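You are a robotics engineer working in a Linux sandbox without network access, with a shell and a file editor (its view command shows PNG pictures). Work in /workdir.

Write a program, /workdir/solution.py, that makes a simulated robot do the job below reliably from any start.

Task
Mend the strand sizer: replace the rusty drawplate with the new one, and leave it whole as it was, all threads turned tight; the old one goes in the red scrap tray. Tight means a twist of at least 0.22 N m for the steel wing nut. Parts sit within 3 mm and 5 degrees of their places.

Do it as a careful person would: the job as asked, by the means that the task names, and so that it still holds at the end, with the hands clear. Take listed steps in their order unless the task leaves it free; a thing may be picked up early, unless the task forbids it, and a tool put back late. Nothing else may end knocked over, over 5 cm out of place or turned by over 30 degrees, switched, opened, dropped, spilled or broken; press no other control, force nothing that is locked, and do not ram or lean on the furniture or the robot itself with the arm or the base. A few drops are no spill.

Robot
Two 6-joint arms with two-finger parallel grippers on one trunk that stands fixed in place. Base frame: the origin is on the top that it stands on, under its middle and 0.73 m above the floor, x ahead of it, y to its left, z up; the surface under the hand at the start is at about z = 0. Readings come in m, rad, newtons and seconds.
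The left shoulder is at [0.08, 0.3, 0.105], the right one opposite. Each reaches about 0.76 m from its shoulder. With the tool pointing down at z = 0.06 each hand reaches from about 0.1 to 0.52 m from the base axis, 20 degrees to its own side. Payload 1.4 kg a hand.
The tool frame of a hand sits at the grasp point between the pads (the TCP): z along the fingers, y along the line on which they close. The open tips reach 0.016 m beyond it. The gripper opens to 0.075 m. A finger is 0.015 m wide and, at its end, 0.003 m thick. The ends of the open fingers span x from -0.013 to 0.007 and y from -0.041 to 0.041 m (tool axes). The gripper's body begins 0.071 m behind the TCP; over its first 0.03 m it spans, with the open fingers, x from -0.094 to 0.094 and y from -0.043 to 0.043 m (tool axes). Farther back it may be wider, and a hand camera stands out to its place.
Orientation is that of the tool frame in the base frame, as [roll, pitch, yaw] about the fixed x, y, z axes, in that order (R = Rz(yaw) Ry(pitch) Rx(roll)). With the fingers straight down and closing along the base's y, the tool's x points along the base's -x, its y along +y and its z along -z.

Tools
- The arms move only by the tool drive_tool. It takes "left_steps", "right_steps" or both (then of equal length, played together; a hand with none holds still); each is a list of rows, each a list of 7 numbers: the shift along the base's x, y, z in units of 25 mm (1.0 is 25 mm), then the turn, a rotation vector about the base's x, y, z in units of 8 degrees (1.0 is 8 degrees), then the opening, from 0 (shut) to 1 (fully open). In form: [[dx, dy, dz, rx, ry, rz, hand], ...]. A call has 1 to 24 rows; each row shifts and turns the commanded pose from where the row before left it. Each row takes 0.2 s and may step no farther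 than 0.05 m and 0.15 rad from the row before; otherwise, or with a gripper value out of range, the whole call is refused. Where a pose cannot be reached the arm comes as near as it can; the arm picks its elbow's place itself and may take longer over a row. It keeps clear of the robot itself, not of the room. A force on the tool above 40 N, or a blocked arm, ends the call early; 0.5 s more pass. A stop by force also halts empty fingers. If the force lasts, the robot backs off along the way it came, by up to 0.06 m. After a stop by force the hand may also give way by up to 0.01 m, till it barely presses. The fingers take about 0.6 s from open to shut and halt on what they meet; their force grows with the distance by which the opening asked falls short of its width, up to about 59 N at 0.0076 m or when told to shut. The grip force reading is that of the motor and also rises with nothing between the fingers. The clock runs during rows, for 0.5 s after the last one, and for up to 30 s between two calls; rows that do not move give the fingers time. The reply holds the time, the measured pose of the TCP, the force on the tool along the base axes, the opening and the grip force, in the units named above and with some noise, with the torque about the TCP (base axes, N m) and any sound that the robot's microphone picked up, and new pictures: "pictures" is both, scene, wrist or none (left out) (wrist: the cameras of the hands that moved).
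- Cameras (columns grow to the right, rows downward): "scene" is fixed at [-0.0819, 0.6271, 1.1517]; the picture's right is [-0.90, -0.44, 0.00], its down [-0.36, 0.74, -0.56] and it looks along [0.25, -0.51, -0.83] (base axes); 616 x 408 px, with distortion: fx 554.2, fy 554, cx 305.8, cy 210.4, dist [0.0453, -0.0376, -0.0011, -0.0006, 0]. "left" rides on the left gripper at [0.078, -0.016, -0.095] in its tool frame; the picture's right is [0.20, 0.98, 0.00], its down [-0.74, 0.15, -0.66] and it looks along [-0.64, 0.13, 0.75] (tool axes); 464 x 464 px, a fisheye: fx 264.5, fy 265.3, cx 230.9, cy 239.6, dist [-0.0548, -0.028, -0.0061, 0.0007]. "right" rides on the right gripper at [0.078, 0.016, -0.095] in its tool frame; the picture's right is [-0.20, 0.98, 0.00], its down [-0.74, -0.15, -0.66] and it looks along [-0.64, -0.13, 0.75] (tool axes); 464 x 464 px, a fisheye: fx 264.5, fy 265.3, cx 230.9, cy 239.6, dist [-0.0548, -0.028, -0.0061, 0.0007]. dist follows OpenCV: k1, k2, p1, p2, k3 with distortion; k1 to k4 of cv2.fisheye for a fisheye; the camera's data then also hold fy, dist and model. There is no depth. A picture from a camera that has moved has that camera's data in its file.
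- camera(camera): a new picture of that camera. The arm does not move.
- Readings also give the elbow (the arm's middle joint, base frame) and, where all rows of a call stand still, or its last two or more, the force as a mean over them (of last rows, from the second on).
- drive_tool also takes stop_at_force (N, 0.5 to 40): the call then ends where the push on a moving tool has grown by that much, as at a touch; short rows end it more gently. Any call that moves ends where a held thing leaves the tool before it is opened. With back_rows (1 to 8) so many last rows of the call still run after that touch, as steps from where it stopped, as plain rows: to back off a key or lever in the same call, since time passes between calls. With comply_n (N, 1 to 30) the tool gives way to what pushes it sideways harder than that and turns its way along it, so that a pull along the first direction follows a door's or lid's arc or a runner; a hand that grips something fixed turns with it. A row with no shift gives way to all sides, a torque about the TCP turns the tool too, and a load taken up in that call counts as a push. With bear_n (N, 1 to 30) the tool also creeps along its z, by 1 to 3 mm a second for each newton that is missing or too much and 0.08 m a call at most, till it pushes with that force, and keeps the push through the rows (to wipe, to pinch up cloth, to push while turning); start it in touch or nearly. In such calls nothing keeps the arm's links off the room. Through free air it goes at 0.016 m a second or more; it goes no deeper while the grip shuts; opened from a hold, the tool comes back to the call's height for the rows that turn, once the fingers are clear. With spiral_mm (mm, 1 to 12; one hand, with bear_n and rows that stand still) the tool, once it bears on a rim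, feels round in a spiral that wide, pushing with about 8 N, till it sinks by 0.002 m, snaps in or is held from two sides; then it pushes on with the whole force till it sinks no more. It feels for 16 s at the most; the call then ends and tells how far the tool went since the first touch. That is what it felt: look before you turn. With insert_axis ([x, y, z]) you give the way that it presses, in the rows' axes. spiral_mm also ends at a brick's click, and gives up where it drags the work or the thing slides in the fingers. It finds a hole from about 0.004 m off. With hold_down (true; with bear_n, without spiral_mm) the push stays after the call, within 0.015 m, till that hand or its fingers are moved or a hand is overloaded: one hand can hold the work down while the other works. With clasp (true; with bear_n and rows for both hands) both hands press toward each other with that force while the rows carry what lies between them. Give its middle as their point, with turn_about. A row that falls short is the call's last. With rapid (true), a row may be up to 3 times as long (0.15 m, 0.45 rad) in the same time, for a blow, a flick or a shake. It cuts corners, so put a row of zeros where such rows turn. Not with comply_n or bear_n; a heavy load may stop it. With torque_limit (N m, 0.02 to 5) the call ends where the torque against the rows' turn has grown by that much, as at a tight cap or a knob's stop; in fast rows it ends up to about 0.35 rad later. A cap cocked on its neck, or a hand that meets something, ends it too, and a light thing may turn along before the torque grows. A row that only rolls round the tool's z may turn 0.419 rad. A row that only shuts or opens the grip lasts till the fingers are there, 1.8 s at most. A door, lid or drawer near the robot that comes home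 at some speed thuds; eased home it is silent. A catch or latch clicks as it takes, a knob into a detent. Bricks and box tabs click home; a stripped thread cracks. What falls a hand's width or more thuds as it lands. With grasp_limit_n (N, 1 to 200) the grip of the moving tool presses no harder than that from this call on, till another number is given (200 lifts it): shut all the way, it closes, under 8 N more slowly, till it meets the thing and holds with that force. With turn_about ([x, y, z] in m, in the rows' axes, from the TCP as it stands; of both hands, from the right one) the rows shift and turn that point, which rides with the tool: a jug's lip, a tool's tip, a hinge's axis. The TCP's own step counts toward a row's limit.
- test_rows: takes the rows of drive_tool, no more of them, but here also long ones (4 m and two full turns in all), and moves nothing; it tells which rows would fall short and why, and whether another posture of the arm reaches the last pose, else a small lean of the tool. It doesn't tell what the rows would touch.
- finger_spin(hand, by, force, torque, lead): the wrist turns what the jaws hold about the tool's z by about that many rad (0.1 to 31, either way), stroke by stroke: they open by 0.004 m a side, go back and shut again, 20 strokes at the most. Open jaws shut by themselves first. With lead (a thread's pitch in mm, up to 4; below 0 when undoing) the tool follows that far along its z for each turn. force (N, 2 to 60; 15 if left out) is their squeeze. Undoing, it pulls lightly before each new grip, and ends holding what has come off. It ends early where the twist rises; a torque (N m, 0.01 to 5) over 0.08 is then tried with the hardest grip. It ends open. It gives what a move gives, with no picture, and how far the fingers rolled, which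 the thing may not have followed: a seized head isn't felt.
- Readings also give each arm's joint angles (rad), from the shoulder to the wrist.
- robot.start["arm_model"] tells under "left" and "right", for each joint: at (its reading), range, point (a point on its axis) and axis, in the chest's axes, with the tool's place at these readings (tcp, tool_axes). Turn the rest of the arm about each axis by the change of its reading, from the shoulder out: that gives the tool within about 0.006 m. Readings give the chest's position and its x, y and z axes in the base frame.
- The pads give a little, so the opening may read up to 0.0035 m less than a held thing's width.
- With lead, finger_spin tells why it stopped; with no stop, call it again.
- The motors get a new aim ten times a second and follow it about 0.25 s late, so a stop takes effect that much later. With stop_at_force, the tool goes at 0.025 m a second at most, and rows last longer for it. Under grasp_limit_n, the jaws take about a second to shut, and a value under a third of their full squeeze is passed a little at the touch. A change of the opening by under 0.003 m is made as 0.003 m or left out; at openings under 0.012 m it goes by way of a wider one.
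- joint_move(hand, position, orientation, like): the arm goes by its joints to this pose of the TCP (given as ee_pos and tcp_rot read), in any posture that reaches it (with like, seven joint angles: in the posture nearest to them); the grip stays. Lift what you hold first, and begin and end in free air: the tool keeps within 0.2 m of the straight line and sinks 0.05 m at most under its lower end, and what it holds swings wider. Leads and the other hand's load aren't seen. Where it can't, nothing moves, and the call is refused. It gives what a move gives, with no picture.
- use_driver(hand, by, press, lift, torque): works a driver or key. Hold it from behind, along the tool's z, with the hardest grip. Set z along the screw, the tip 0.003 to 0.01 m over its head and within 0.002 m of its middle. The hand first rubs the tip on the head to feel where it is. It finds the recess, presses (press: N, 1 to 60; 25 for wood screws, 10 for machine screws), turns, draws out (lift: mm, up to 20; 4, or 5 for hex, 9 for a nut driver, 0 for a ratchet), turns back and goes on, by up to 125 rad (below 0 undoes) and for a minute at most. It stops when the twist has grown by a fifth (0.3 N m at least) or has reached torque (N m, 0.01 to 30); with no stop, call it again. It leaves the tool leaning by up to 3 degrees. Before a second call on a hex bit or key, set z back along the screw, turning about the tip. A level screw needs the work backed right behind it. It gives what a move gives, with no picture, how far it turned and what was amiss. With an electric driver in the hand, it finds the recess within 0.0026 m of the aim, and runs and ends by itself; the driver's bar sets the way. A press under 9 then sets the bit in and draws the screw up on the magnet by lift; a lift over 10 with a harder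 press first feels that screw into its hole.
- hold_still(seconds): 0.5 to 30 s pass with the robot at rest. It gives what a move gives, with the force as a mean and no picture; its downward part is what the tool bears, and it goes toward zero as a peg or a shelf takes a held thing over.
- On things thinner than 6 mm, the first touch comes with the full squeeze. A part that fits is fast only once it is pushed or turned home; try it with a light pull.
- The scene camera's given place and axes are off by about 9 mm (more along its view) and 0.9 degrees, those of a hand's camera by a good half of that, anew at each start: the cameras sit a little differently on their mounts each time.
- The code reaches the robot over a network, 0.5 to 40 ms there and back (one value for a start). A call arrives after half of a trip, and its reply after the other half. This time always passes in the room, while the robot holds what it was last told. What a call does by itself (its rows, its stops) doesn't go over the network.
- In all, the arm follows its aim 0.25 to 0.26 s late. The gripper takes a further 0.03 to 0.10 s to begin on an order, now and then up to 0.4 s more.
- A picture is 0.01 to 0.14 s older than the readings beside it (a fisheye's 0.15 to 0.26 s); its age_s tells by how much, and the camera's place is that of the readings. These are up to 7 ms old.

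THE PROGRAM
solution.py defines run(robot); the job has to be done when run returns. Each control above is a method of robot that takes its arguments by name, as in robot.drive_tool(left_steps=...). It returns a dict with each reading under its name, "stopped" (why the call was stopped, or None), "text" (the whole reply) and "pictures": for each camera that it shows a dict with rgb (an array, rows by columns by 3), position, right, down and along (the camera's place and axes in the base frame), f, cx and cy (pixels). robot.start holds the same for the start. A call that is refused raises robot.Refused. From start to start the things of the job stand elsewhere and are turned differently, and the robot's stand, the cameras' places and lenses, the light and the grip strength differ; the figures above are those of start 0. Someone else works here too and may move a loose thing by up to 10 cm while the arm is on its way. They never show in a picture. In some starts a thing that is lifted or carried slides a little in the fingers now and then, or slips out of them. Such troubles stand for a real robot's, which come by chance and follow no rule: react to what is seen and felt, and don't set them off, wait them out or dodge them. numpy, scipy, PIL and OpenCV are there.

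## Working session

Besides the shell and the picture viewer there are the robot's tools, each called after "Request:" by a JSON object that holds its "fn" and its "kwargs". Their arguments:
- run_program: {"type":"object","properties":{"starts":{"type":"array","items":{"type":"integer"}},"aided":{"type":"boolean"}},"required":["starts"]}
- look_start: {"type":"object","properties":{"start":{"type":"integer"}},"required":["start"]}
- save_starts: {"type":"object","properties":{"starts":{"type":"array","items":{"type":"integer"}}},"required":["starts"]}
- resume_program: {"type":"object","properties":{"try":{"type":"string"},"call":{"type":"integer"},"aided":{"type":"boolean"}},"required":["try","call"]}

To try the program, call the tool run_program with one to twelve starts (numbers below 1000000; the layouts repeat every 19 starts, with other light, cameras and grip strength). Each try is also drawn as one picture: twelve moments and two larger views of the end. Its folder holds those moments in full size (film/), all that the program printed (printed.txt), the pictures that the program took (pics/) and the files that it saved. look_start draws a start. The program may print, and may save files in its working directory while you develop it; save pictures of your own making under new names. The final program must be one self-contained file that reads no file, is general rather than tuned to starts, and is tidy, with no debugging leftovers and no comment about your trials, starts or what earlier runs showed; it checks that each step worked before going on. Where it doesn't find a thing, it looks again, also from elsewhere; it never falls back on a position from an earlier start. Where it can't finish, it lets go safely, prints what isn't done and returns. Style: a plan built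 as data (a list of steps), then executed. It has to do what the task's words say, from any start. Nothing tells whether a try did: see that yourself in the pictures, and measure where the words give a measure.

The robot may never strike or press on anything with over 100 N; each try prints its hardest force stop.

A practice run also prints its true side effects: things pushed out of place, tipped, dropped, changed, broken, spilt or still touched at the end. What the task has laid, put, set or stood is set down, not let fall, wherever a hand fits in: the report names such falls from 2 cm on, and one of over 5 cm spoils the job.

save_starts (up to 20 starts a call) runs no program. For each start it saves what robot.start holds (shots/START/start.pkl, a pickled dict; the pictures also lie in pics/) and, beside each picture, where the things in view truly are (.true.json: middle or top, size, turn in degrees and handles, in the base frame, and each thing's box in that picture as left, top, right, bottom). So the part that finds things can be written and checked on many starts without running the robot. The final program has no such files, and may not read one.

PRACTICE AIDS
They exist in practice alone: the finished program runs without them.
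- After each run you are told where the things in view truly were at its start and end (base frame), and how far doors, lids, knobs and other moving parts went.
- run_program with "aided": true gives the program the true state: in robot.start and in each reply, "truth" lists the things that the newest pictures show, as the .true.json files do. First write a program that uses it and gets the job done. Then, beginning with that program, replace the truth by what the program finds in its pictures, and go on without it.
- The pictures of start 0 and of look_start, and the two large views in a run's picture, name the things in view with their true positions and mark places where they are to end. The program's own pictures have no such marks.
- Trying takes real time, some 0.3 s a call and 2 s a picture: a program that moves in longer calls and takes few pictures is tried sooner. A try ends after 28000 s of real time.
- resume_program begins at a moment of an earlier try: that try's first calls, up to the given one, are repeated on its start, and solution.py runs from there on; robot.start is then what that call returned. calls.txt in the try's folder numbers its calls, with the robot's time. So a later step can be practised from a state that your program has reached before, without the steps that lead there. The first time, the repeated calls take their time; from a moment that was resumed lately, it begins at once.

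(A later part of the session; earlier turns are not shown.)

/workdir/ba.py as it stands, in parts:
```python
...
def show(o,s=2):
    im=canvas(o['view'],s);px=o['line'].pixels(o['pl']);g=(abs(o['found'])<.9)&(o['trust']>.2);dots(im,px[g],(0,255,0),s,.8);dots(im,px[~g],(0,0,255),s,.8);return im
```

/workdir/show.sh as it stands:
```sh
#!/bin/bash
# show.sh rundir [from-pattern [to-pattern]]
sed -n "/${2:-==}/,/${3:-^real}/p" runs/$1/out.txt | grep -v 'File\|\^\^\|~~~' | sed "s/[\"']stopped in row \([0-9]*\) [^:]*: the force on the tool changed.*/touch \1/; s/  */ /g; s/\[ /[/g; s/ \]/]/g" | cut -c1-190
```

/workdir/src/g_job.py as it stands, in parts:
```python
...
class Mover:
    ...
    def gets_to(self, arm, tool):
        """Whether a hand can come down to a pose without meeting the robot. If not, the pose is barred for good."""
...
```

Request:
{"fn": "run_program", "kwargs": {"starts": [134,135,140,146,163,165,138,139,143,145,147,149], "aided": true}}

```text
start 134: the program ran to its end; ended at 1695 s after 959 calls; force stops 0; side effects: none; picture: runs/034_start134/film.png
truly, at the start (base frame, m): new drawplate middle [0.23, -0.29, 0.034], turned -90.0 degrees; green clamp bar middle [0.23, -0.04, 0.088], turned -90.0 degrees; brass collar middle [0.23, 0.034, 0.103], turned -90.0 degrees; brass collar middle [0.23, -0.114, 0.103], turned -90.0 degrees; steel wing nut middle [0.23, 0.034, 0.122], turned -90.0 degrees; steel wing nut middle [0.23, -0.114, 0.122], turned -90.0 degrees; sizer scrap top [0.25, 0.22, 0.004], turned -90.0 degrees; red scrap tray middle [0.25, 0.22, 0.015], turned -90.0 degrees; leaflet middle [0.521, -0.058, 0.133], turned -109.0 degrees; narrow key stave middle [0.335, 0.72, 0.073], turned 180.0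 degrees
truly, at the end (base frame, m): new drawplate middle [0.391, 0.119, 0.001], turned -30.0 degrees; green clamp bar middle [0.069, -0.036, 0.008], turned -113.0 degrees; brass collar middle [0.129, 0.134, 0.007], turned -90.0 degrees; brass collar middle [0.331, -0.032, 0.007], turned -91.0 degrees; steel wing nut middle [0.329, 0.05, 0.012], turned -60.0 degrees; steel wing nut middle [0.331, -0.113, 0.012], turned -120.0 degrees; rusty drawplate middle [0.233, 0.219, 0.005], turned -90.0 degrees; sizer scrap top [0.25, 0.22, 0.004], turned -90.0 degrees; red scrap tray middle [0.25, 0.22, 0.015], turned -90.0 degrees; leaflet middle [0.521, -0.058, 0.133], turned -109.0 degrees
GAVE UP 7 put_on new plate

start 135: the program ran to its end; ended at 1913 s after 1415 calls; force stops 0; side effects: none; picture: runs/034_start135/film.png
truly, at the start (base frame, m): new drawplate middle [0.28, -0.19, 0.034], turned -90.0 degrees; green clamp bar middle [0.28, 0.06, 0.088], turned -90.0 degrees; brass collar middle [0.28, 0.134, 0.103], turned -90.0 degrees; brass collar middle [0.28, -0.014, 0.103], turned -90.0 degrees; steel wing nut middle [0.28, 0.134, 0.122], turned -90.0 degrees; steel wing nut middle [0.28, -0.014, 0.122], turned -90.0 degrees; rusty drawplate middle [0.28, 0.06, 0.052], turned -90.0 degrees; sizer scrap top [0.3, 0.32, 0.004], turned -90.0 degrees; red scrap tray middle [0.3, 0.32, 0.015], turned -90.0 degrees; leaflet middle [0.592, -0.07, 0.133], turned -71.0 degrees
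truly, at the end (base frame, m): new drawplate middle [0.28, 0.061, 0.052], turned -90.0 degrees; green clamp bar middle [0.28, 0.061, 0.088], turned -90.0 degrees; brass collar middle [0.279, 0.135, 0.103], turned 173.0 degrees; brass collar middle [0.279, -0.014, 0.103], turned -128.0 degrees; steel wing nut middle [0.28, 0.134, 0.122], turned -167.0 degrees; steel wing nut middle [0.38, 0.07, 0.012], turned 90.0 degrees; rusty drawplate middle [0.28, 0.323, 0.005], turned 86.0 degrees; red scrap tray middle [0.3, 0.32, 0.015], turned -90.0 degrees; leaflet middle [0.592, -0.07, 0.133], turned -71.0 degrees
GAVE UP 12 screw_on right wing nut

start 140: the program ran to its end; ended at 1218 s after 945 calls; force stops 1, the hardest at 40 N; side effects: none; picture: runs/034_start140/film.png
truly, at the start (base frame, m): new drawplate middle [0.23, -0.34, 0.034], turned -90.0 degrees; green clamp bar middle [0.23, -0.09, 0.088], turned -90.0 degrees; brass collar middle [0.23, -0.016, 0.103], turned -90.0 degrees; brass collar middle [0.23, -0.164, 0.103], turned -90.0 degrees; steel wing nut middle [0.23, -0.016, 0.122], turned -90.0 degrees; steel wing nut middle [0.23, -0.164, 0.122], turned -90.0 degrees; rusty drawplate middle [0.23, -0.09, 0.052], turned -90.0 degrees; sizer scrap top [0.25, 0.17, 0.004], turned -90.0 degrees; red scrap tray middle [0.25, 0.17, 0.015], turned -90.0 degrees; leaflet middle [0.493, -0.006, 0.133], turned -101.0 degrees; narrow key stave middle [0.335, 0.67, 0.073], turned 180.0 degrees
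truly, at the end (base frame, m): new drawplate middle [0.441, -0.359, 0.001], turned -180.0 degrees; green clamp bar middle [0.13, -0.071, 0.008], turned -90.0 degrees; brass collar middle [0.31, -0.259, 0.007], turned 90.0 degrees; brass collar middle [0.298, -0.39, 0.007], turned 150.0 degrees; steel wing nut middle [0.13, 0.09, 0.012], turned 180.0 degrees; steel wing nut middle [0.33, -0.071, 0.012], turned -120.0 degrees; rusty drawplate middle [0.229, 0.17, 0.005], turned -94.0 degrees; sizer scrap top [0.25, 0.17, 0.004], turned -90.0 degrees; red scrap tray middle [0.25, 0.17, 0.015], turned -90.0 degrees; narrow key stave middle [0.335, 0.67, 0.073], turned 180.0 degrees; leaflet middle [0.493, -0.006, 0.133], turned -101.0 degrees; narrow key stave middle [0.335, 0.765, 0.073], turned 180.0 degrees
GAVE UP 7 put_on new plate

start 146: the program ran to its end; ended at 914 s after 571 calls; force stops 0; side effects: none; picture: runs/034_start146/film.png
truly, at the start (base frame, m): new drawplate middle [0.23, -0.39, 0.034], turned -90.0 degrees; green clamp bar middle [0.23, -0.14, 0.088], turned -90.0 degrees; brass collar middle [0.23, -0.066, 0.103], turned -90.0 degrees; brass collar middle [0.23, -0.214, 0.103], turned -90.0 degrees; steel wing nut middle [0.23, -0.066, 0.122], turned -90.0 degrees; steel wing nut middle [0.23, -0.214, 0.122], turned -90.0 degrees; rusty drawplate middle [0.23, -0.14, 0.052], turned -90.0 degrees; sizer scrap top [0.25, 0.12, 0.004], turned -90.0 degrees; leaflet middle [0.497, -0.22, 0.133], turned -79.0 degrees; red scrap tray middle [0.25, 0.12, 0.015], turned -90.0 degrees; narrow key stave middle [0.335, 0.62, 0.073], turned 180.0 degrees
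truly, at the end (base frame, m): new drawplate middle [0.23, -0.14, 0.052], turned -90.0 degrees; green clamp bar middle [0.23, -0.141, 0.088], turned -90.0 degrees; brass collar middle [0.23, -0.067, 0.103], turned -125.0 degrees; brass collar middle [0.23, -0.215, 0.103], turned -153.0 degrees; steel wing nut middle [0.23, -0.066, 0.122], turned -73.0 degrees; steel wing nut middle [0.23, -0.214, 0.122], turned 81.0 degrees; rusty drawplate middle [0.235, 0.119, 0.005], turned -97.0 degrees; sizer scrap top [0.25, 0.12, 0.004], turned -90.0 degrees; red scrap tray middle [0.25, 0.12, 0.015], turned -90.0 degrees; leaflet middle [0.497, -0.22, 0.133], turned -79.0 degrees

start 163: the program ran to its end; ended at 2543 s after 1353 calls; force stops 0; side effects: none; picture: runs/034_start163/film.png
truly, at the start (base frame, m): new drawplate middle [0.18, -0.39, 0.034], turned -90.0 degrees; green clamp bar middle [0.18, -0.14, 0.088], turned -90.0 degrees; brass collar middle [0.18, -0.066, 0.103], turned -90.0 degrees; brass collar middle [0.18, -0.214, 0.103], turned -90.0 degrees; steel wing nut middle [0.18, -0.066, 0.122], turned -90.0 degrees; steel wing nut middle [0.18, -0.214, 0.122], turned -90.0 degrees; rusty drawplate middle [0.18, -0.14, 0.052], turned -90.0 degrees; sizer scrap top [0.2, 0.12, 0.004], turned -90.0 degrees; leaflet middle [0.429, -0.275, 0.133], turned -82.0 degrees; red scrap tray middle [0.2, 0.12, 0.015], turned -90.0 degrees; narrow key stave middle [0.285, 0.62, 0.073], turned 180.0 degrees; narrow key stave middle [0.285, 0.715, 0.073], turned 180.0 degrees
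truly, at the end (base frame, m): new drawplate middle [0.182, -0.39, 0.034], turned -90.0 degrees; green clamp bar middle [0.272, -0.288, 0.008], turned 89.0 degrees; brass collar middle [0.263, -0.457, 0.007], turned 120.0 degrees; brass collar middle [0.302, -0.527, 0.007], turned 120.0 degrees; steel wing nut middle [0.102, 0.098, 0.012], turned -50.0 degrees; steel wing nut middle [0.132, -0.529, 0.012], turned 59.0 degrees; rusty drawplate middle [0.183, 0.12, 0.005], turned -91.0 degrees; sizer scrap top [0.2, 0.12, 0.004], turned -90.0 degrees; leaflet middle [0.429, -0.275, 0.133], turned -82.0 degrees; red scrap tray middle [0.2, 0.12, 0.015], turned -90.0 degrees; narrow key stave middle [0.285, 0.62, 0.073], turned 180.0 degrees; narrow key stave middle [0.285, 0.715, 0.073], turned 180.0 degrees
GAVE UP 7 put_on new plate

start 165: the program ran to its end; ended at 2376 s after 1229 calls; force stops 0; side effects: none; picture: runs/034_start165/film.png
truly, at the start (base frame, m): new drawplate middle [0.23, -0.39, 0.034], turned -90.0 degrees; green clamp bar middle [0.23, -0.14, 0.088], turned -90.0 degrees; brass collar middle [0.23, -0.066, 0.103], turned -90.0 degrees; brass collar middle [0.23, -0.214, 0.103], turned -90.0 degrees; steel wing nut middle [0.23, -0.066, 0.122], turned -90.0 degrees; steel wing nut middle [0.23, -0.214, 0.122], turned -90.0 degrees; rusty drawplate middle [0.23, -0.14, 0.052], turned -90.0 degrees; sizer scrap top [0.25, 0.12, 0.004], turned -90.0 degrees; leaflet middle [0.497, -0.22, 0.133], turned -79.0 degrees; red scrap tray middle [0.25, 0.12, 0.015], turned -90.0 degrees; narrow key stave middle [0.335, 0.62, 0.073], turned 180.0 degrees; narrow key stave middle [0.335, 0.715, 0.073], turned 180.0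 degrees
truly, at the end (base frame, m): new drawplate middle [0.282, -0.185, 0.042], turned -180.0 degrees; green clamp bar middle [0.131, -0.072, 0.008], turned -90.0 degrees; brass collar middle [0.309, -0.32, 0.007], turned -180.0 degrees; brass collar middle [0.309, -0.409, 0.007], turned 149.0 degrees; steel wing nut middle [0.142, 0.089, 0.012], turned -32.0 degrees; steel wing nut middle [0.336, -0.222, 0.012], turned 88.0 degrees; rusty drawplate middle [0.233, 0.119, 0.005], turned -95.0 degrees; sizer scrap top [0.25, 0.12, 0.004], turned -90.0 degrees; leaflet middle [0.497, -0.22, 0.133], turned -79.0 degrees; red scrap tray middle [0.25, 0.12, 0.015], turned -90.0 degrees
GAVE UP 7 put_on new plate

start 138: the program ran to its end; ended at 1133 s after 665 calls; force stops 0; side effects: none; picture: runs/034_start138/film.png
truly, at the start (base frame, m): new drawplate middle [0.28, -0.24, 0.034], turned -90.0 degrees; green clamp bar middle [0.28, 0.01, 0.088], turned -90.0 degrees; brass collar middle [0.28, 0.084, 0.103], turned -90.0 degrees; brass collar middle [0.28, -0.064, 0.103], turned -90.0 degrees; steel wing nut middle [0.28, 0.084, 0.122], turned -90.0 degrees; steel wing nut middle [0.28, -0.064, 0.122], turned -90.0 degrees; rusty drawplate middle [0.28, 0.01, 0.052], turned -90.0 degrees; sizer scrap top [0.3, 0.27, 0.004], turned -90.0 degrees; red scrap tray middle [0.3, 0.27, 0.015], turned -90.0 degrees; leaflet middle [0.594, 0.038, 0.133], turned -100.0 degrees
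truly, at the end (base frame, m): 
GAVE UP 9 put_on right collar

start 139: the program ran to its end; ended at 1457 s after 720 calls; force stops 2, the hardest at 54 N; side effects: sizer scrap was pushed out of place; picture: runs/034_start139/film.png
truly, at the start (base frame, m): new drawplate middle [0.23, -0.29, 0.034], turned -90.0 degrees; green clamp bar middle [0.23, -0.04, 0.088], turned -90.0 degrees; brass collar middle [0.23, 0.034, 0.103], turned -90.0 degrees; brass collar middle [0.23, -0.114, 0.103], turned -90.0 degrees; steel wing nut middle [0.23, 0.034, 0.122], turned -90.0 degrees; steel wing nut middle [0.23, -0.114, 0.122], turned -90.0 degrees; rusty drawplate middle [0.23, -0.04, 0.052], turned -90.0 degrees; sizer scrap top [0.25, 0.22, 0.004], turned -90.0 degrees; red scrap tray middle [0.25, 0.22, 0.015], turned -90.0 degrees; leaflet middle [0.502, -0.111, 0.133], turned -74.0 degrees; narrow key stave middle [0.335, 0.72, 0.073], turned 180.0 degrees
truly, at the end (base frame, m): new drawplate middle [0.23, -0.29, 0.034], turned -90.0 degrees; green clamp bar middle [0.13, -0.04, 0.008], turned -90.0 degrees; brass collar middle [0.407, 0.213, 0.007], turned 63.0 degrees; brass collar middle [0.309, -0.211, 0.007], turned -150.0 degrees; steel wing nut middle [0.14, 0.142, 0.012], turned -122.0 degrees; steel wing nut middle [0.341, -0.111, 0.012], turned -59.0 degrees; red scrap tray middle [0.346, 0.305, 0.015], turned -96.0 degrees; leaflet middle [0.502, -0.111, 0.133], turned -74.0 degrees
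GAVE UP 6 scrap rusty plate

start 143: the program ran to its end; ended at 1052 s after 574 calls; force stops 6, the hardest at 45 N; side effects: none; picture: runs/034_start143/film.png
truly, at the start (base frame, m): new drawplate middle [0.28, -0.29, 0.034], turned -90.0 degrees; green clamp bar middle [0.28, -0.04, 0.088], turned -90.0 degrees; brass collar middle [0.28, 0.034, 0.103], turned -90.0 degrees; brass collar middle [0.28, -0.114, 0.103], turned -90.0 degrees; steel wing nut middle [0.28, 0.034, 0.122], turned -90.0 degrees; steel wing nut middle [0.28, -0.114, 0.122], turned -90.0 degrees; rusty drawplate middle [0.28, -0.04, 0.052], turned -90.0 degrees; sizer scrap top [0.3, 0.22, 0.004], turned -90.0 degrees; red scrap tray middle [0.3, 0.22, 0.015], turned -90.0 degrees; leaflet middle [0.542, -0.168, 0.133], turned -95.0 degrees; narrow key stave middle [0.385, 0.72, 0.073], turned 180.0 degrees
truly, at the end (base frame, m): new drawplate middle [0.211, 0.093, 0.013], turned 90.0 degrees; green clamp bar middle [0.174, -0.043, 0.008], turned -86.0 degrees; brass collar middle [0.175, 0.132, 0.007], turned -90.0 degrees; brass collar middle [0.36, -0.212, 0.007], turned -120.0 degrees; steel wing nut middle [0.381, 0.061, 0.012], turned -90.0 degrees; steel wing nut middle [0.391, -0.112, 0.012], turned -120.0 degrees; rusty drawplate middle [0.284, 0.22, 0.005], turned -88.0 degrees; sizer scrap top [0.3, 0.22, 0.004], turned -90.0 degrees; red scrap tray middle [0.3, 0.22, 0.015], turned -90.0 degrees; leaflet middle [0.542, -0.168, 0.133], turned -95.0 degrees; narrow key stave middle [0.385, 0.72, 0.073], turned 180.0 degrees
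GAVE UP 7 put_on new plate

start 145: the program ran to its end; ended at 1205 s after 735 calls; force stops 0; side effects: none; picture: runs/034_start145/film.png
truly, at the start (base frame, m): new drawplate middle [0.23, -0.29, 0.034], turned -90.0 degrees; green clamp bar middle [0.23, -0.04, 0.088], turned -90.0 degrees; brass collar middle [0.23, 0.034, 0.103], turned -90.0 degrees; brass collar middle [0.23, -0.114, 0.103], turned -90.0 degrees; steel wing nut middle [0.23, 0.034, 0.122], turned -90.0 degrees; steel wing nut middle [0.23, -0.114, 0.122], turned -90.0 degrees; rusty drawplate middle [0.23, -0.04, 0.052], turned -90.0 degrees; sizer scrap top [0.25, 0.22, 0.004], turned -90.0 degrees; leaflet middle [0.49, -0.154, 0.133], turned -70.0 degrees; red scrap tray middle [0.25, 0.22, 0.015], turned -90.0 degrees; narrow key stave middle [0.335, 0.72, 0.073], turned 180.0 degrees
truly, at the end (base frame, m): new drawplate middle [0.23, -0.04, 0.052], turned -90.0 degrees; green clamp bar middle [0.23, -0.04, 0.088], turned -90.0 degrees; brass collar middle [0.231, 0.034, 0.103], turned -60.0 degrees; brass collar middle [0.229, -0.114, 0.103], turned -132.0 degrees; steel wing nut middle [0.23, 0.034, 0.122], turned 6.0 degrees; steel wing nut middle [0.23, -0.114, 0.122], turned -66.0 degrees; rusty drawplate middle [0.234, 0.219, 0.005], turned -90.0 degrees; sizer scrap top [0.25, 0.22, 0.004], turned -90.0 degrees; red scrap tray middle [0.25, 0.22, 0.015], turned -90.0 degrees; leaflet middle [0.49, -0.154, 0.133], turned -70.0 degrees

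start 147: the program ran to its end; ended at 1070 s after 615 calls; force stops 0; side effects: none; picture: runs/034_start147/film.png
truly, at the start (base frame, m): new drawplate middle [0.23, -0.29, 0.034], turned -90.0 degrees; green clamp bar middle [0.23, -0.04, 0.088], turned -90.0 degrees; brass collar middle [0.23, 0.034, 0.103], turned -90.0 degrees; brass collar middle [0.23, -0.114, 0.103], turned -90.0 degrees; steel wing nut middle [0.23, 0.034, 0.122], turned -90.0 degrees; steel wing nut middle [0.23, -0.114, 0.122], turned -90.0 degrees; sizer scrap top [0.25, 0.22, 0.004], turned -90.0 degrees; red scrap tray middle [0.25, 0.22, 0.015], turned -90.0 degrees; leaflet middle [0.488, -0.02, 0.133], turned -99.0 degrees; narrow key stave middle [0.335, 0.72, 0.073], turned 180.0 degrees
truly, at the end (base frame, m): green clamp bar middle [0.231, -0.04, 0.088], turned -90.0 degrees; brass collar middle [0.23, 0.035, 0.103], turned -59.0 degrees; brass collar middle [0.23, -0.115, 0.103], turned 22.0 degrees; steel wing nut middle [0.23, 0.034, 0.122], turned -133.0 degrees; steel wing nut middle [0.23, -0.114, 0.122], turned -65.0 degrees; rusty drawplate middle [0.234, 0.221, 0.005], turned -86.0 degrees; sizer scrap top [0.25, 0.22, 0.004], turned -90.0 degrees; red scrap tray middle [0.25, 0.22, 0.015], turned -90.0 degrees; leaflet middle [0.488, -0.02, 0.133], turned -99.0 degrees

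start 149: the program ran to its end; ended at 990 s after 623 calls; force stops 0; side effects: none; picture: runs/034_start149/film.png
truly, at the start (base frame, m): new drawplate middle [0.23, -0.29, 0.034], turned -90.0 degrees; green clamp bar middle [0.23, -0.04, 0.088], turned -90.0 degrees; brass collar middle [0.23, 0.034, 0.103], turned -90.0 degrees; brass collar middle [0.23, -0.114, 0.103], turned -90.0 degrees; steel wing nut middle [0.23, 0.034, 0.122], turned -90.0 degrees; steel wing nut middle [0.23, -0.114, 0.122], turned -90.0 degrees; rusty drawplate middle [0.23, -0.04, 0.052], turned -90.0 degrees; sizer scrap top [0.25, 0.22, 0.004], turned -90.0 degrees; red scrap tray middle [0.25, 0.22, 0.015], turned -90.0 degrees; leaflet middle [0.576, -0.048, 0.133], turned -77.0 degrees; narrow key stave middle [0.335, 0.72, 0.073], turned 180.0 degrees
truly, at the end (base frame, m):
```

```bash
cd /workdir; cat > brief.sh <<'E'
#!/bin/bash
./show.sh "$@" | grep "choose\|Trouble\|^ !\|identify\|LET\|==\|gets_to.*False\|drag\|open_ways\|parking\|GAVE\|Error" | cut -c1-150
E
chmod +x brief.sh; echo "#### 134"; ./brief.sh 034_start134 "== 7" | head -90
```

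```text
#### 134
== 7 put_on new plate call 255 t=477.8 real 1432
 choose #258 t=484.6 new plate right [0. 0. 50.] w 3/24 makeshift 0.00 lean 0 roll 88
LET GO new plate row 10
Trouble: the new plate has slipped out of the fingers
 identify #291 t=534.1 new plate near [-79.99 -74.48 0.] True merit 1.37 [-105.06 -73.93 18.9] tilt 107
 choose #291 t=534.1 None
 open_ways #291 t=534.1 [[-130.0, 0.0], [40.0, -69.0], [-80.0, 0.0], [-0.0, -40.0]]
 ! 299 [touch 3
 ! 301 ['right hand out of reach, approached as far as the arm can: row 6 (row 6: the arm would meet the']
 drag #302 t=562.3 tool [-168.04 -73.69 72.35] roll 74 lag [-8.6 0.9 -4.1] F [0.4 0.6 -0.8] Tz 0.02 gap 0.0
Trouble: no hand gets at the new plate
 identify #323 t=603.3 new plate near [-114.08 -30.98 19.] False merit 0.00 None
 identify #337 t=636.1 new plate near [-134.79 -75.67 0.] True merit 1.19 [-162.32 -71.93 25.21] tilt 113
 choose #337 t=636.1 None
 open_ways #337 t=636.1 [[-80.0, 0.0], [-69.0, -40.0], [65.0, -113.0], [-40.0, 0.0]]
 ! 344 [touch 4
 drag #347 t=664.9 tool [-221.65 -81.12 73.1] roll 73 lag [-2.2 1.4 -1.9] F [-0.1 0.6 -0.5] Tz -0.03 gap 0.0
Trouble: no hand gets at the new plate
 identify #370 t=707.8 new plate near [-118.76 -31.75 0.] False merit 0.00 None
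 identify #379 t=734.2 new plate near [-213.98 -98.7 0.] True merit 1.30 [-227.73 -72.63 16.43] tilt 94
 ! 384 ["left hand would fall short: row 16 (row 16: the arm would meet the robot's body; short by 0.024"]
 gets_to #384 t=760.8 left False [-187.21 -49.71 36.] roll -22 lean 4
 ! 385 ["right hand would fall short: row 16 (row 16: the arm would meet the robot's body; short by 0.01"]
 gets_to #385 t=760.8 right False [-216.13 -116.86 15.25] roll -41 lean 4
 choose #386 t=760.8 new plate left [-10.58 3.01 27.5] w 55/75 makeshift 3.20 lean 4 roll -20
 choose #386 t=760.8 new plate left [-10.58 3.01 27.5] w 55/75 makeshift 3.20 lean 4 roll -20
 choose #386 t=760.8 new plate left [-10.58 3.01 27.5] w 55/75 makeshift 3.20 lean 4 roll -20
 parking #398 t=795.2 new plate [146.25 136.18 6.27 -46.72 80.93 46.72]
 ! 405 [touch 6
 choose #412 t=822.2 new plate right [-14.95 -33.9 27.5] w 55/75 makeshift 3.50 lean 15 roll -78
Trouble: the fingers did not close on the new plate
 identify #446 t=877.9 new plate near [159.39 158.95 0.] True merit 1.48 [147.26 135.05 -1.13] tilt 91
 choose #447 t=877.9 new plate left [-12.5 38.2 27.5] w 55/75 makeshift 3.05 lean 1 roll -3
 parking #464 t=912.9 new plate [146.25 136.18 2.08 -46.72 80.93 46.72]
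 ! 470 [touch 5
 choose #477 t=928.8 new plate right [-14.97 -34. 27.5] w 55/75 makeshift 3.50 lean 15 roll -78
Trouble: the fingers did not close on the new plate
 identify #513 t=986.9 new plate near [156.78 159.31 0.] True merit 1.42 [146.23 135.11 -1.89] tilt 91
 choose #514 t=986.9 new plate left [-14. 38.11 27.5] w 55/75 makeshift 3.50 lean 1 roll -3
 parking #527 t=1016.3 new plate [146.25 136.18 1.51 -46.72 80.93 46.72]
 ! 533 [touch 5
 choose #540 t=1033.5 new plate right [-14.97 -33.97 27.5] w 55/75 makeshift 3.50 lean 15 roll -78
Trouble: the fingers did not close on the new plate
 identify #576 t=1094.8 new plate near [157.91 158.49 0.] True merit 1.39 [144.82 134.66 -2.62] tilt 91
 choose #577 t=1094.8 new plate left [-12.5 38.22 27.5] w 55/75 makeshift 3.05 lean 1 roll -3
 parking #593 t=1128.8 new plate [146.25 136.18 2.04 -46.72 80.93 46.72]
 ! 599 [touch 5
 choose #606 t=1145.8 new plate right [-14.98 -34.02 27.5] w 55/75 makeshift 3.50 lean 15 roll -78
Trouble: the fingers did not close on the new plate
 identify #642 t=1204.5 new plate near [159.46 158.49 0.] True merit 1.41 [146.48 134.57 -1.75] tilt 91
 choose #643 t=1204.5 new plate left [-14. 38.15 27.5] w 55/75 makeshift 3.50 lean 1 roll -3
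 parking #658 t=1234.6 new plate [146.25 136.18 1.5 -46.72 80.93 46.72]
 ! 664 [touch 5
 choose #671 t=1252.0 new plate right [-14.97 -34. 27.5] w 55/75 makeshift 3.50 lean 15 roll -78
Trouble: the fingers did not close on the new plate
 identify #709 t=1312.6 new plate near [155.83 159.52 0.] True merit 1.43 [145.7 135.19 -1.05] tilt 91
 choose #710 t=1312.6 new plate left [-14. 38.09 27.5] w 55/75 makeshift 3.50 lean 1 roll -3
 parking #726 t=1340.7 new plate [146.25 136.18 1.5 -46.72 80.93 46.72]
 ! 732 [touch 5
 choose #739 t=1356.6 new plate right [-14.96 -33.96 27.5] w 55/75 makeshift 3.50 lean 15 roll -79
Trouble: the fingers did not close on the new plate
 identify #779 t=1416.8 new plate near [155.56 160.05 0.] True merit 1.48 [143.14 135.62 -0.39] tilt 90
 choose #780 t=1416.8 new plate left [-12.5 38.31 27.5] w 55/75 makeshift 3.05 lean 0 roll -4
 parking #797 t=1448.4 new plate [146.25 136.18 2. -46.72 80.93 46.72]
 ! 804 [touch 5
 choose #811 t=1466.6 new plate right [-14.98 -34.01 27.5] w 55/75 makeshift 3.50 lean 15 roll -78
Trouble: the fingers did not close on the new plate
 identify #847 t=1521.8 new plate near [159.23 158.93 0.] True merit 1.49 [147.43 135.13 -1.11] tilt 91
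 choose #848 t=1521.8 new plate left [-12.5 38.25 27.5] w 55/75 makeshift 3.05 lean 1 roll -3
 parking #864 t=1549.5 new plate [146.25 136.18 2.31 -46.72 80.93 46.72]
 ! 870 [touch 4
 choose #877 t=1565.3 new plate right [-14.99 -34.06 27.5] w 55/75 makeshift 3.50 lean 15 roll -78
Trouble: the fingers did not close on the new plate
 identify #913 t=1622.8 new plate near [158.06 160.33 0.] True merit 1.47 [147.46 136.5 0.95] tilt 92
 choose #914 t=1622.8 new plate left [-14. 38. 27.5] w 55/75 makeshift 3.50 lean 2 roll -3
 parking #928 t=1648.2 new plate [146.25 136.18 2.24 -46.72 80.93 46.72]
 ! 934 [touch 5
 choose #941 t=1665.0 new plate right [-14.99 -34.05 27.5] w 55/75 makeshift 3.50 lean 15 roll -79
Trouble: the fingers did not close on the new plate
GAVE UP
```

```bash
cd /workdir && echo "#### 163"; ./brief.sh 034_start163 "== 7" | head -40;  echo "#### 138"; ./brief.sh 034_start138 "== 7" | head -60
```

```text
#### 163
== 7 put_on new plate call 255 t=529.8 real 1619
 ! 256 ["right hand would fall short: row 18 (row 18: the arm would meet the robot's body; short by 0.01"]
 gets_to #256 t=529.8 right False [-0.58 -250.62 56.22] roll 131 lean 0
 choose #256 t=529.8 None
 choose #256 t=529.8 None
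 open_ways #256 t=529.8 [[40.0, 0.0], [-69.0, -40.0], [35.0, 20.0], [-35.0, -20.0]]
 ! 265 [touch 4
 drag #267 t=558.6 tool [49.56 -253.04 92.67] roll -60 lag [0.1 -0.3 -13.3] F [-0. -0.5 -1.2] Tz -0.03 gap 0.0
Trouble: no hand gets at the new plate
Trouble: the new plate is nowhere to be seen
Trouble: the new plate is nowhere to be seen
Trouble: the new plate is nowhere to be seen
Trouble: the new plate is nowhere to be seen
Trouble: the new plate is nowhere to be seen
Trouble: the new plate is nowhere to be seen
Trouble: the new plate is nowhere to be seen
Trouble: the new plate is nowhere to be seen
Trouble: the new plate is nowhere to be seen
Trouble: the new plate is nowhere to be seen
Trouble: the new plate is nowhere to be seen
GAVE UP
#### 138
== 7 put_on new plate call 250 t=462.6 real 1415
 choose #253 t=469.4 new plate right [0. 0. 50.] w 3/24 makeshift 0.00 lean 5 roll 75
LET GO new plate row 7
 ! 267 ['heard: thud']
Trouble: the new plate has slipped out of the fingers
 identify #284 t=520.9 new plate near [-34.67 -254.34 0.] True merit 1.56 [-69.28 -254.24 1.96] tilt 81
 choose #284 t=520.9 None
 open_ways #284 t=520.9 [[-40.0, -69.0], [-35.0, -20.0], [130.0, 0.0], [-40.0, 0.0]]
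 ! 291 [touch 4
 drag #294 t=551.8 tool [-80.51 -328.77 54.94] roll 74 lag [0.5 -0.2 -4.8] F [-1.71 0.38 -1.] Tz -0.00 gap 0.0
Trouble: no hand gets at the new plate
 identify #314 t=582.4 new plate near [-63.9 -317.87 0.] True merit 1.45 [-37.66 -313.44 2.82] tilt 90
 choose #315 t=582.4 new plate right [-14. -38.11 27.5] w 55/64 makeshift 3.38 lean 0 roll 78
 ! 353 [touch 7
 ! 380 [touch 6
== 8 put_on clamp bar call 384 t=682.4 real 2223
 choose #385 t=682.4 clamp bar left [0. 0. 19.5] w 34/55 makeshift 0.00 lean 0 roll -19
LET GO clamp bar row 2
 ! 398 ['heard: thud']
Trouble: the clamp bar has slipped out of the fingers
 identify #415 t=723.2 clamp bar near [-111. -14.91 0.] True merit 1.48 [-112.68 -11.28 -0.3] tilt 0
 choose #416 t=723.2 clamp bar left [0. 0. 19.5] w 34/55 makeshift 0.00 lean 0 roll -14
 ! 441 [touch 5
== 9 put_on right collar call 445 t=767.2 real 2502
 choose #448 t=773.9 right collar right [0. 0. 18.5] w 21/42 makeshift 0.00 lean 0 roll -44
Trouble: the right collar is not where it was
 ! 471 ['right hand out of reach, approached as far as the arm can: row 5 (row 5: the arm would meet the']
Trouble: the right arm was stopped: out of reach
 ! 490 ['right hand out of reach, approached as far as the arm can: row 4 (row 4: the arm would meet the']
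Trouble: the right arm was stopped: out of reach
 ! 509 ['right hand out of reach, approached as far as the arm can: row 4 (row 4: the arm would meet the']
Trouble: the right arm was stopped: out of reach
 ! 528 ['right hand out of reach, approached as far as the arm can: row 4 (row 4: the arm would meet the']
Trouble: the right arm was stopped: out of reach
 ! 547 ['right hand out of reach, approached as far as the arm can: row 4 (row 4: the arm would meet the']
Trouble: the right arm was stopped: out of reach
 ! 566 ['right hand out of reach, approached as far as the arm can: row 4 (row 4: the arm would meet the']
Trouble: the right arm was stopped: out of reach
 ! 585 ['right hand out of reach, approached as far as the arm can: row 4 (row 4: the arm would meet the']
Trouble: the right arm was stopped: out of reach
 ! 604 ['right hand out of reach, approached as far as the arm can: row 5 (row 5: the arm would meet the']
Trouble: the right arm was stopped: out of reach
 ! 623 ['right hand out of reach, approached as far as the arm can: row 4 (row 4: the arm would meet the']
Trouble: the right arm was stopped: out of reach
 ! 642 ['right hand out of reach, approached as far as the arm can: row 4 (row 4: the arm would meet the']
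Trouble: the right arm was stopped: out of reach
 ! 661 ['right hand out of reach, approached as far as the arm can: row 4 (row 4: the arm would meet the']
Trouble: the right arm was stopped: out of reach
GAVE UP
```

```bash
cd /workdir && echo "#### 135"; ./brief.sh 034_start135 "== 7" | head -70;  echo "#### 139"; ./brief.sh 034_start139 "== 6" | head -50
```

```text
#### 135
== 7 put_on new plate call 260 t=441.6 real 1336
 choose #263 t=448.7 new plate right [0. 0. 50.] w 3/24 makeshift 0.00 lean 10 roll 64
LET GO new plate row 5
 ! 278 ['heard: thud']
Trouble: the new plate has slipped out of the fingers
 identify #297 t=497.5 new plate near [19.26 -152.44 0.] True merit 1.43 [17.56 -198.95 8.51] tilt 96
 choose #298 t=497.5 new plate right [-15.5 -38.05 27.5] w 55/64 makeshift 3.83 lean 6 roll -107
Trouble: the fingers did not close on the new plate
 identify #330 t=552.1 new plate near [45.07 -183. 0.] True merit 1.42 [18.27 -198.59 6.85] tilt 97
 choose #331 t=552.1 new plate right [-15.5 -37.76 27.5] w 55/64 makeshift 3.83 lean 7 roll -107
 ! 373 [touch 6
 ! 397 [touch 6
== 8 put_on clamp bar call 401 t=657.0 real 2084
 choose #402 t=657.0 clamp bar left [0. 0. 19.5] w 34/55 makeshift 0.00 lean 0 roll -26
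 ! 430 [touch 5
== 9 put_on right collar call 434 t=689.3 real 2190
 choose #437 t=695.3 right collar right [0. 0. 18.5] w 21/42 makeshift 0.00 lean 0 roll 6
 ! 465 [touch 5
== 10 put_on left collar call 469 t=727.2 real 2313
 choose #472 t=733.3 left collar left [0. 0. 18.5] w 21/42 makeshift 0.00 lean 0 roll 59
 ! 501 [touch 5
== 11 screw_on left wing nut call 505 t=765.4 real 2437
 choose #506 t=765.4 left wing nut left [0. 0. 19.5] w 19/40 makeshift 0.00 lean 0 roll -59
LET GO left wing nut row 9
 ! 519 ['heard: thud']
Trouble: the left wing nut has slipped out of the fingers
 identify #538 t=813.8 left wing nut near [78.4 13.99 0.] True merit 1.30 [75.86 17.35 0.] tilt 0
 choose #539 t=813.8 left wing nut left [-3.49 0. 18.64] w 19/40 makeshift 2.75 lean 15 roll 7
 choose #554 t=840.7 clamp bar left [0. 0. 19.5] w 34/55 makeshift 0.00 lean 0 roll -42
 parking #554 t=840.7 clamp bar [-110. -0. 0. 0. 0. 0.]
 parking #554 t=840.7 left wing nut [100. 80. 0. 0. 0. 90.]
 ! 561 [touch 5
 choose #566 t=857.9 left wing nut left [0. 0. 19.5] w 19/40 makeshift 0.00 lean 0 roll -63
 ! 586 [touch 3
 ! 626 ['stopped in row 4 (left hand): the torque grew by the amount asked; the commanded pose is now th']
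== 12 screw_on right wing nut call 636 t=970.3 real 3125
 choose #639 t=975.7 right wing nut right [0. 0. 19.5] w 19/40 makeshift 0.00 lean 0 roll -4
Trouble: the right wing nut is not where it was
 identify #662 t=1015.3 right wing nut near [173.24 -131.95 0.] True merit 1.14 [164.33 -133.14 0.] tilt 0
 choose #665 t=1033.9 right wing nut left [0. 0. 19.5] w 19/40 makeshift 0.00 lean 0 roll -121
 choose #678 t=1060.9 clamp bar left [0. 0. 19.5] w 34/55 makeshift 0.00 lean 0 roll -42
 parking #678 t=1060.9 clamp bar [-110. -0. 0. 0. 0. 0.]
 parking #678 t=1060.9 right wing nut [100. 10. 0. 0. 0. 90.]
 ! 686 [touch 4
 choose #691 t=1091.0 right wing nut left [0. 0. 19.5] w 19/40 makeshift 0.00 lean 0 roll -53
 choose #702 t=1101.5 clamp bar left [0. 0. 19.5] w 34/55 makeshift 0.00 lean 0 roll -42
 parking #702 t=1101.5 clamp bar [-110. -0. 0. 0. 0. 0.]
 parking #702 t=1101.5 right wing nut [100. -0. 0. 0. 0. 90.]
 ! 708 [touch 6
 choose #713 t=1114.1 right wing nut left [0. 0. 19.5] w 19/40 makeshift 0.00 lean 0 roll -53
 choose #725 t=1125.7 clamp bar left [0. 0. 19.5] w 34/55 makeshift 0.00 lean 0 roll -42
 parking #725 t=1125.7 clamp bar [-110. -0. 0. 0. 0. 0.]
 parking #725 t=1125.7 right wing nut [100. -0. 0. 0. 0. 90.]
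 ! 731 [touch 6
Trouble: no hand takes the right wing nut properly
 choose #738 t=1144.0 right wing nut left [0. 0. 19.5] w 19/40 makeshift 0.00 lean 0 roll -53
 choose #750 t=1155.2 clamp bar left [0. 0. 19.5] w 34/55 makeshift 0.00 lean 0 roll -42
 parking #750 t=1155.2 clamp bar [-110. -0. 0. 0. 0. 0.]
 parking #750 t=1155.2 right wing nut [100. -0. 0. 0. 0. 90.]
 ! 756 [touch 7
 choose #761 t=1167.9 right wing nut left [0. 0. 19.5] w 19/40 makeshift 0.00 lean 0 roll -52
 choose #770 t=1177.3 clamp bar left [0. 0. 19.5] w 34/55 makeshift 0.00 lean 0 roll -42
 parking #770 t=1177.3 clamp bar [-110. -0. 0. 0. 0. 0.]
 parking #770 t=1177.3 right wing nut [100. -0. 0. 0. 0. 90.]
 ! 777 [touch 7
 choose #784 t=1197.7 right wing nut right [0. 0. 19.5] w 19/40 makeshift 0.00 lean 0 roll -118
Trouble: the right arm does not reach a pose
 choose #793 t=1214.0 right wing nut left [0. 0. 19.5] w 19/40 makeshift 0.00 lean 0 roll -53
 choose #808 t=1230.8 clamp bar left [0. 0. 19.5] w 34/55 makeshift 0.00 lean 0 roll -42
 parking #808 t=1230.8 clamp bar [-110. -0. 0. 0. 0. 0.]
#### 139
== 6 scrap rusty plate call 219 t=427.6 real 1328
 choose #219 t=427.6 rusty plate left [0. 15. 50.] w 3/24 makeshift 0.00 lean 0 roll -27
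LET GO rusty plate row 0
 ! 238 ['stopped in row 4 (left hand): the force on the tool passed its limit at 54 N (the readings are ']
Trouble: the left arm was stopped: stopped in row 4 (left hand): the force on the tool passed its limit at 54 N (the readings are from after the stop)
 ! 241 ['stopped in row 2 (left hand): the force on the tool passed its limit at 47 N (the readings are ']
Trouble: the left arm was stopped: stopped in row 2 (left hand): the force on the tool passed its limit at 47 N (the readings are from after the stop)
Trouble: the left arm was stopped: something holds it up
 ! 253 [touch 7
Trouble: the rusty plate is not where it was
 identify #274 t=513.7 rusty plate near [3.46 227.14 2.] True merit 1.77 [-22.97 217.9 1.8] tilt 86
 choose #274 t=513.7 None
 open_ways #274 t=513.7 [[65.0, -113.0], [69.0, -40.0], [65.0, 113.0], [0.0, 130.0]]
 ! 282 [touch 4
 drag #285 t=543.4 tool [53.95 370.83 61.] roll -35 lag [-0.3 -0. -2.9] F [0.3 -0. -1.2] Tz 0.01 gap 0.0
Trouble: no hand gets at the rusty plate
 identify #302 t=566.0 rusty plate near [45.45 319.32 2.] False merit 0.00 None
 identify #342 t=640.8 rusty plate near [44.78 319.47 2.] False merit 0.00 None
Trouble: the rusty plate is nowhere to be seen
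 identify #370 t=697.1 rusty plate near [44.9 320.36 2.] True merit 1.15 [70.72 324.93 5.7] tilt 94
 choose #370 t=697.1 None
 open_ways #370 t=697.1 [[113.0, 65.0], [-65.0, 113.0], [65.0, 113.0], [40.0, 69.0]]
 ! 377 [touch 4
 drag #380 t=726.2 tool [150.03 382.19 60.06] roll -13 lag [-0.4 -0.4 -5.1] F [-0.91 -1.09 -0.3] Tz -0.00 gap 0.0
Trouble: no hand gets at the rusty plate
 identify #398 t=751.3 rusty plate near [129.54 366.12 0.] False merit 0.00 None
 identify #415 t=788.8 rusty plate near [129.28 365.61 0.] False merit 0.00 None
Trouble: the rusty plate is nowhere to be seen
 identify #470 t=896.6 rusty plate near [129.34 366.65 0.] False merit 0.00 None
 identify #484 t=931.1 rusty plate near [129.49 367.3 0.] False merit 0.00 None
Trouble: the rusty plate is nowhere to be seen
 identify #536 t=1037.5 rusty plate near [129.09 367.01 0.] False merit 0.00 None
 identify #550 t=1079.5 rusty plate near [129.8 366.41 0.] False merit 0.00 None
Trouble: the rusty plate is nowhere to be seen
 identify #602 t=1190.9 rusty plate near [129.81 366.52 0.] False merit 0.00 None
 identify #616 t=1231.5 rusty plate near [129.31 366.3 0.] False merit 0.00 None
Trouble: the rusty plate is nowhere to be seen
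 identify #668 t=1340.9 rusty plate near [128.33 363.34 0.] False merit 0.00 None
 identify #682 t=1375.3 rusty plate near [128.71 364.78 0.] False merit 0.00 None
Trouble: the rusty plate is nowhere to be seen
GAVE UP
```

```bash
cd /workdir && for s in 140 143 165; do echo "#### $s"; ./brief.sh 034_start$s "== 7" | head -52; done
```

```text
#### 140
== 7 put_on new plate call 252 t=436.5 real 1370
 choose #255 t=443.4 new plate right [0. 0. 50.] w 3/24 makeshift 0.00 lean 0 roll 104
LET GO new plate row 6
 ! 271 ['heard: thud']
Trouble: the new plate has slipped out of the fingers
 identify #290 t=493.8 new plate near [16.21 -140.57 0.] True merit 1.28 [12.12 -125.43 25.23] tilt 115
 choose #291 t=493.8 new plate right [-15.5 38.31 27.5] w 55/64 makeshift 4.43 lean 25 roll -12
 ! 305 ['stopped in row 2 (right hand): the force on the tool passed its limit at 40 N (the readings are']
Trouble: the new plate has slipped out of the fingers
 identify #326 t=549.2 new plate near [26.05 -143.28 0.] True merit 1.38 [10.95 -124.53 21.47] tilt 113
 choose #327 t=549.2 new plate right [-13.99 38.42 27.5] w 55/64 makeshift 3.98 lean 23 roll -13
Trouble: the fingers did not close on the new plate
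 identify #361 t=601.6 new plate near [9.16 -143.75 0.] True merit 1.25 [10.49 -124.62 26.26] tilt 116
 choose #361 t=601.6 None
 open_ways #361 t=601.6 [[-35.0, -20.0], [113.0, -65.0], [-35.0, 20.0], [-20.0, -35.0]]
 ! 370 [touch 4
 ! 371 ['right hand out of reach, approached as far as the arm can: row 16 (row 16: the arm would meet t']
 drag #372 t=626.1 tool [-19.06 -164.76 64.98] roll 2 lag [-1.9 0.5 -1.2] F [-0.7 -0.21 -0.4] Tz 0.03 gap 0.0
Trouble: no hand gets at the new plate
 identify #391 t=652.2 new plate near [23.56 -145.43 0.] True merit 1.41 [8.73 -124.61 22.] tilt 113
 choose #392 t=652.2 new plate right [-15.5 38.34 27.5] w 55/64 makeshift 4.43 lean 23 roll -13
 parking #406 t=681.5 new plate [213.75 -226.18 1.5 90.73 52.38 -90.73]
 ! 413 [touch 6
 choose #418 t=700.3 new plate right [-14. -38. 27.5] w 55/75 makeshift 2.90 lean 0 roll -27
 parking #429 t=713.0 new plate [217.12 -243.44 1.5 80.18 61.52 -80.18]
 ! 436 [touch 5
 choose #441 t=729.5 new plate right [-14. -37.93 27.5] w 55/75 makeshift 2.90 lean 0 roll -6
 parking #451 t=738.6 new plate [210. -242.5 1.5 69.28 69.28 -69.28]
 ! 457 [touch 6
Trouble: no hand takes the new plate properly
 choose #464 t=751.5 new plate right [-14. -37.96 27.5] w 55/75 makeshift 2.90 lean 0 roll 10
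 parking #476 t=763.3 new plate [210. -242.5 1.5 69.28 69.28 -69.28]
 ! 482 [touch 5
 choose #487 t=773.5 new plate right [-14. -38.04 27.5] w 55/75 makeshift 2.90 lean 0 roll 10
 parking #498 t=783.6 new plate [210. -242.5 1.69 69.28 69.28 -69.28]
 ! 504 [touch 5
 choose #509 t=793.9 new plate right [-14. -37.95 27.5] w 55/75 makeshift 2.90 lean 0 roll 11
 parking #520 t=804.8 new plate [210. -242.5 1.5 69.28 69.28 -69.28]
 ! 526 [touch 6
Trouble: no hand takes the new plate properly
 choose #533 t=818.1 new plate right [-14. -38.07 27.5] w 55/75 makeshift 2.90 lean 0 roll 10
 parking #544 t=828.2 new plate [217.12 -243.44 1.6 80.18 61.52 -80.18]
 ! 550 [touch 5
 choose #555 t=838.1 new plate right [-14. -37.96 27.5] w 55/75 makeshift 2.90 lean 0 roll -6
 parking #565 t=847.8 new plate [210. -242.5 1.71 69.28 69.28 -69.28]
 ! 571 [touch 6
 choose #576 t=858.5 new plate right [-14. -38.05 27.5] w 55/75 makeshift 2.90 lean 0 roll 11
 parking #587 t=868.9 new plate [210. -242.5 1.5 69.28 69.28 -69.28]
 ! 593 [touch 6
Trouble: no hand takes the new plate properly
 choose #600 t=882.0 new plate right [-14. -38. 27.5] w 55/75 makeshift 2.90 lean 0 roll 10
 parking #611 t=892.4 new plate [210. -242.5 1.63 69.28 69.28 -69.28]
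#### 143
== 7 put_on new plate call 253 t=429.5 real 1315
 choose #256 t=437.5 new plate right [0. 0. 50.] w 3/24 makeshift 0.00 lean 0 roll 87
LET GO new plate row 10
Trouble: the new plate has slipped out of the fingers
 identify #300 t=511.6 new plate near [-52.14 126.66 0.] True merit 1.33 [-84.74 132.97 1.15] tilt 59
 choose #300 t=511.6 None
 open_ways #300 t=511.6 [[-130.0, 0.0], [-80.0, 0.0], [-113.0, 65.0], [-69.0, 40.0]]
 ! 303 ['stopped in row 3 (left hand): the force on the tool passed its limit at 42 N (the readings are ']
Trouble: the left arm was stopped: stopped in row 3 (left hand): the force on the tool passed its limit at 42 N (the readings are from after the stop)
 identify #322 t=555.7 new plate near [-56.55 126.86 0.] True merit 1.42 [-37.62 134.46 29.46] tilt 122
 choose #322 t=555.7 None
 open_ways #322 t=555.7 [[-130.0, 0.0], [-80.0, 0.0], [-113.0, 65.0], [-40.0, 69.0]]
 ! 325 ['stopped in row 3 (left hand): the force on the tool passed its limit at 44 N (the readings are ']
Trouble: the left arm was stopped: stopped in row 3 (left hand): the force on the tool passed its limit at 44 N (the readings are from after the stop)
 identify #344 t=595.7 new plate near [-51.95 121.4 0.] True merit 1.42 [-37.83 134.5 29.79] tilt 122
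 choose #344 t=595.7 None
 open_ways #344 t=595.7 [[-130.0, 0.0], [-80.0, 0.0], [-113.0, 65.0], [-40.0, 69.0]]
 ! 347 ['stopped in row 3 (left hand): the force on the tool passed its limit at 40 N (the readings are ']
Trouble: the left arm was stopped: stopped in row 3 (left hand): the force on the tool passed its limit at 40 N (the readings are from after the stop)
 identify #366 t=639.7 new plate near [-56.71 126.23 0.] True merit 1.34 [-36.86 134.75 28.27] tilt 121
 choose #366 t=639.7 None
 open_ways #366 t=639.7 [[-130.0, 0.0], [-80.0, 0.0], [-113.0, 65.0], [-69.0, 40.0]]
 ! 369 ['stopped in row 3 (left hand): the force on the tool passed its limit at 40 N (the readings are ']
Trouble: the left arm was stopped: stopped in row 3 (left hand): the force on the tool passed its limit at 40 N (the readings are from after the stop)
 identify #388 t=681.0 new plate near [-52.52 128.38 0.] True merit 1.35 [-37.41 134.11 29.34] tilt 123
 choose #388 t=681.0 None
 open_ways #388 t=681.0 [[-130.0, 0.0], [-80.0, 0.0], [-113.0, 65.0], [-40.0, 69.0]]
 ! 391 ['stopped in row 3 (left hand): the force on the tool passed its limit at 40 N (the readings are ']
Trouble: the left arm was stopped: stopped in row 3 (left hand): the force on the tool passed its limit at 40 N (the readings are from after the stop)
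 identify #410 t=725.1 new plate near [-53.37 124.7 0.] True merit 1.33 [-37.25 134.9 29.05] tilt 121
 choose #410 t=725.1 None
 open_ways #410 t=725.1 [[-130.0, 0.0], [-80.0, 0.0], [-113.0, 65.0], [-69.0, 40.0]]
 ! 413 ['stopped in row 3 (left hand): the force on the tool passed its limit at 45 N (the readings are ']
Trouble: the left arm was stopped: stopped in row 3 (left hand): the force on the tool passed its limit at 45 N (the readings are from after the stop)
 identify #432 t=769.2 new plate near [-53.85 124.85 0.] True merit 1.22 [-34.09 135.29 19.98] tilt 114
 choose #433 t=769.2 new plate left [-15.5 0.39 27.5] w 55/64 makeshift 5.03 lean 24 roll -32
Trouble: the fingers did not close on the new plate
 identify #462 t=822.5 new plate near [-64.97 130. 0.] True merit 1.44 [-41.11 132.83 25.1] tilt 117
 choose #462 t=822.5 None
 open_ways #462 t=822.5 [[-130.0, 0.0], [-80.0, 0.0], [-113.0, 65.0], [-69.0, 40.0]]
 ! 470 [touch 4
 drag #473 t=853.9 tool [-147.38 125.36 28.97] roll 69 lag [10.8 0.4 -27.5] F [-0.2 -0.2 -0.3] Tz -0.01 gap 0.0
Trouble: no hand gets at the new plate
 identify #495 t=888.2 new plate near [-57.52 130.93 0.] True merit 1.39 [-42.07 132.79 25.38] tilt 117
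 choose #495 t=888.2 None
 open_ways #495 t=888.2 [[-130.0, 0.0], [-80.0, 0.0], [-113.0, 65.0], [-69.0, 40.0]]
 ! 502 [touch 4
 drag #505 t=917.5 tool [-148.38 123.74 29.15] roll 69 lag [10.9 -1.3 -27.7] F [0.4 -0.6 0.7] Tz 0.00 gap 0.0
Trouble: no hand gets at the new plate
 identify #527 t=953.0 new plate near [-59.29 130.91 0.] True merit 1.42 [-42.58 133.11 24.97] tilt 116
 choose #527 t=953.0 None
 open_ways #527 t=953.0 [[-130.0, 0.0], [-80.0, 0.0], [-113.0, 65.0], [-69.0, 40.0]]
#### 165
== 7 put_on new plate call 251 t=440.6 real 1390
 choose #252 t=440.6 new plate right [0. 0. 50.] w 3/24 makeshift 0.00 lean 0 roll 119
LET GO new plate row 6
 ! 269 ['heard: thud']
Trouble: the new plate has slipped out of the fingers
 identify #286 t=496.6 new plate near [37.72 -42.57 0.] False merit 0.00 None
Trouble: the new plate is nowhere to be seen
 identify #372 t=658.5 new plate near [40.31 -50.34 0.] False merit 0.00 None
Trouble: the new plate is nowhere to be seen
 identify #458 t=824.4 new plate near [37.44 -42.37 0.] False merit 0.00 None
Trouble: the new plate is nowhere to be seen
 identify #544 t=988.2 new plate near [35.92 -43.17 0.] False merit 0.00 None
Trouble: the new plate is nowhere to be seen
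 identify #630 t=1161.4 new plate near [37.59 -42.04 0.] False merit 0.00 None
Trouble: the new plate is nowhere to be seen
 identify #716 t=1333.6 new plate near [35.6 -50.67 0.] False merit 0.00 None
Trouble: the new plate is nowhere to be seen
 identify #802 t=1500.2 new plate near [36.46 -42.4 0.] False merit 0.00 None
Trouble: the new plate is nowhere to be seen
 identify #888 t=1662.5 new plate near [38.82 -43.01 0.] False merit 0.00 None
Trouble: the new plate is nowhere to be seen
 identify #974 t=1828.0 new plate near [34.99 -43.08 0.] False merit 0.00 None
 identify #1024 t=1933.4 new plate near [41.12 -53.64 0.] False merit 0.00 None
Trouble: the new plate is nowhere to be seen
 identify #1069 t=2026.3 new plate near [37.91 -51.55 0.] False merit 0.00 None
Trouble: the new plate is nowhere to be seen
 identify #1155 t=2208.2 new plate near [34.99 -51.14 0.] False merit 0.00 None
Trouble: the new plate is nowhere to be seen
GAVE UP
```

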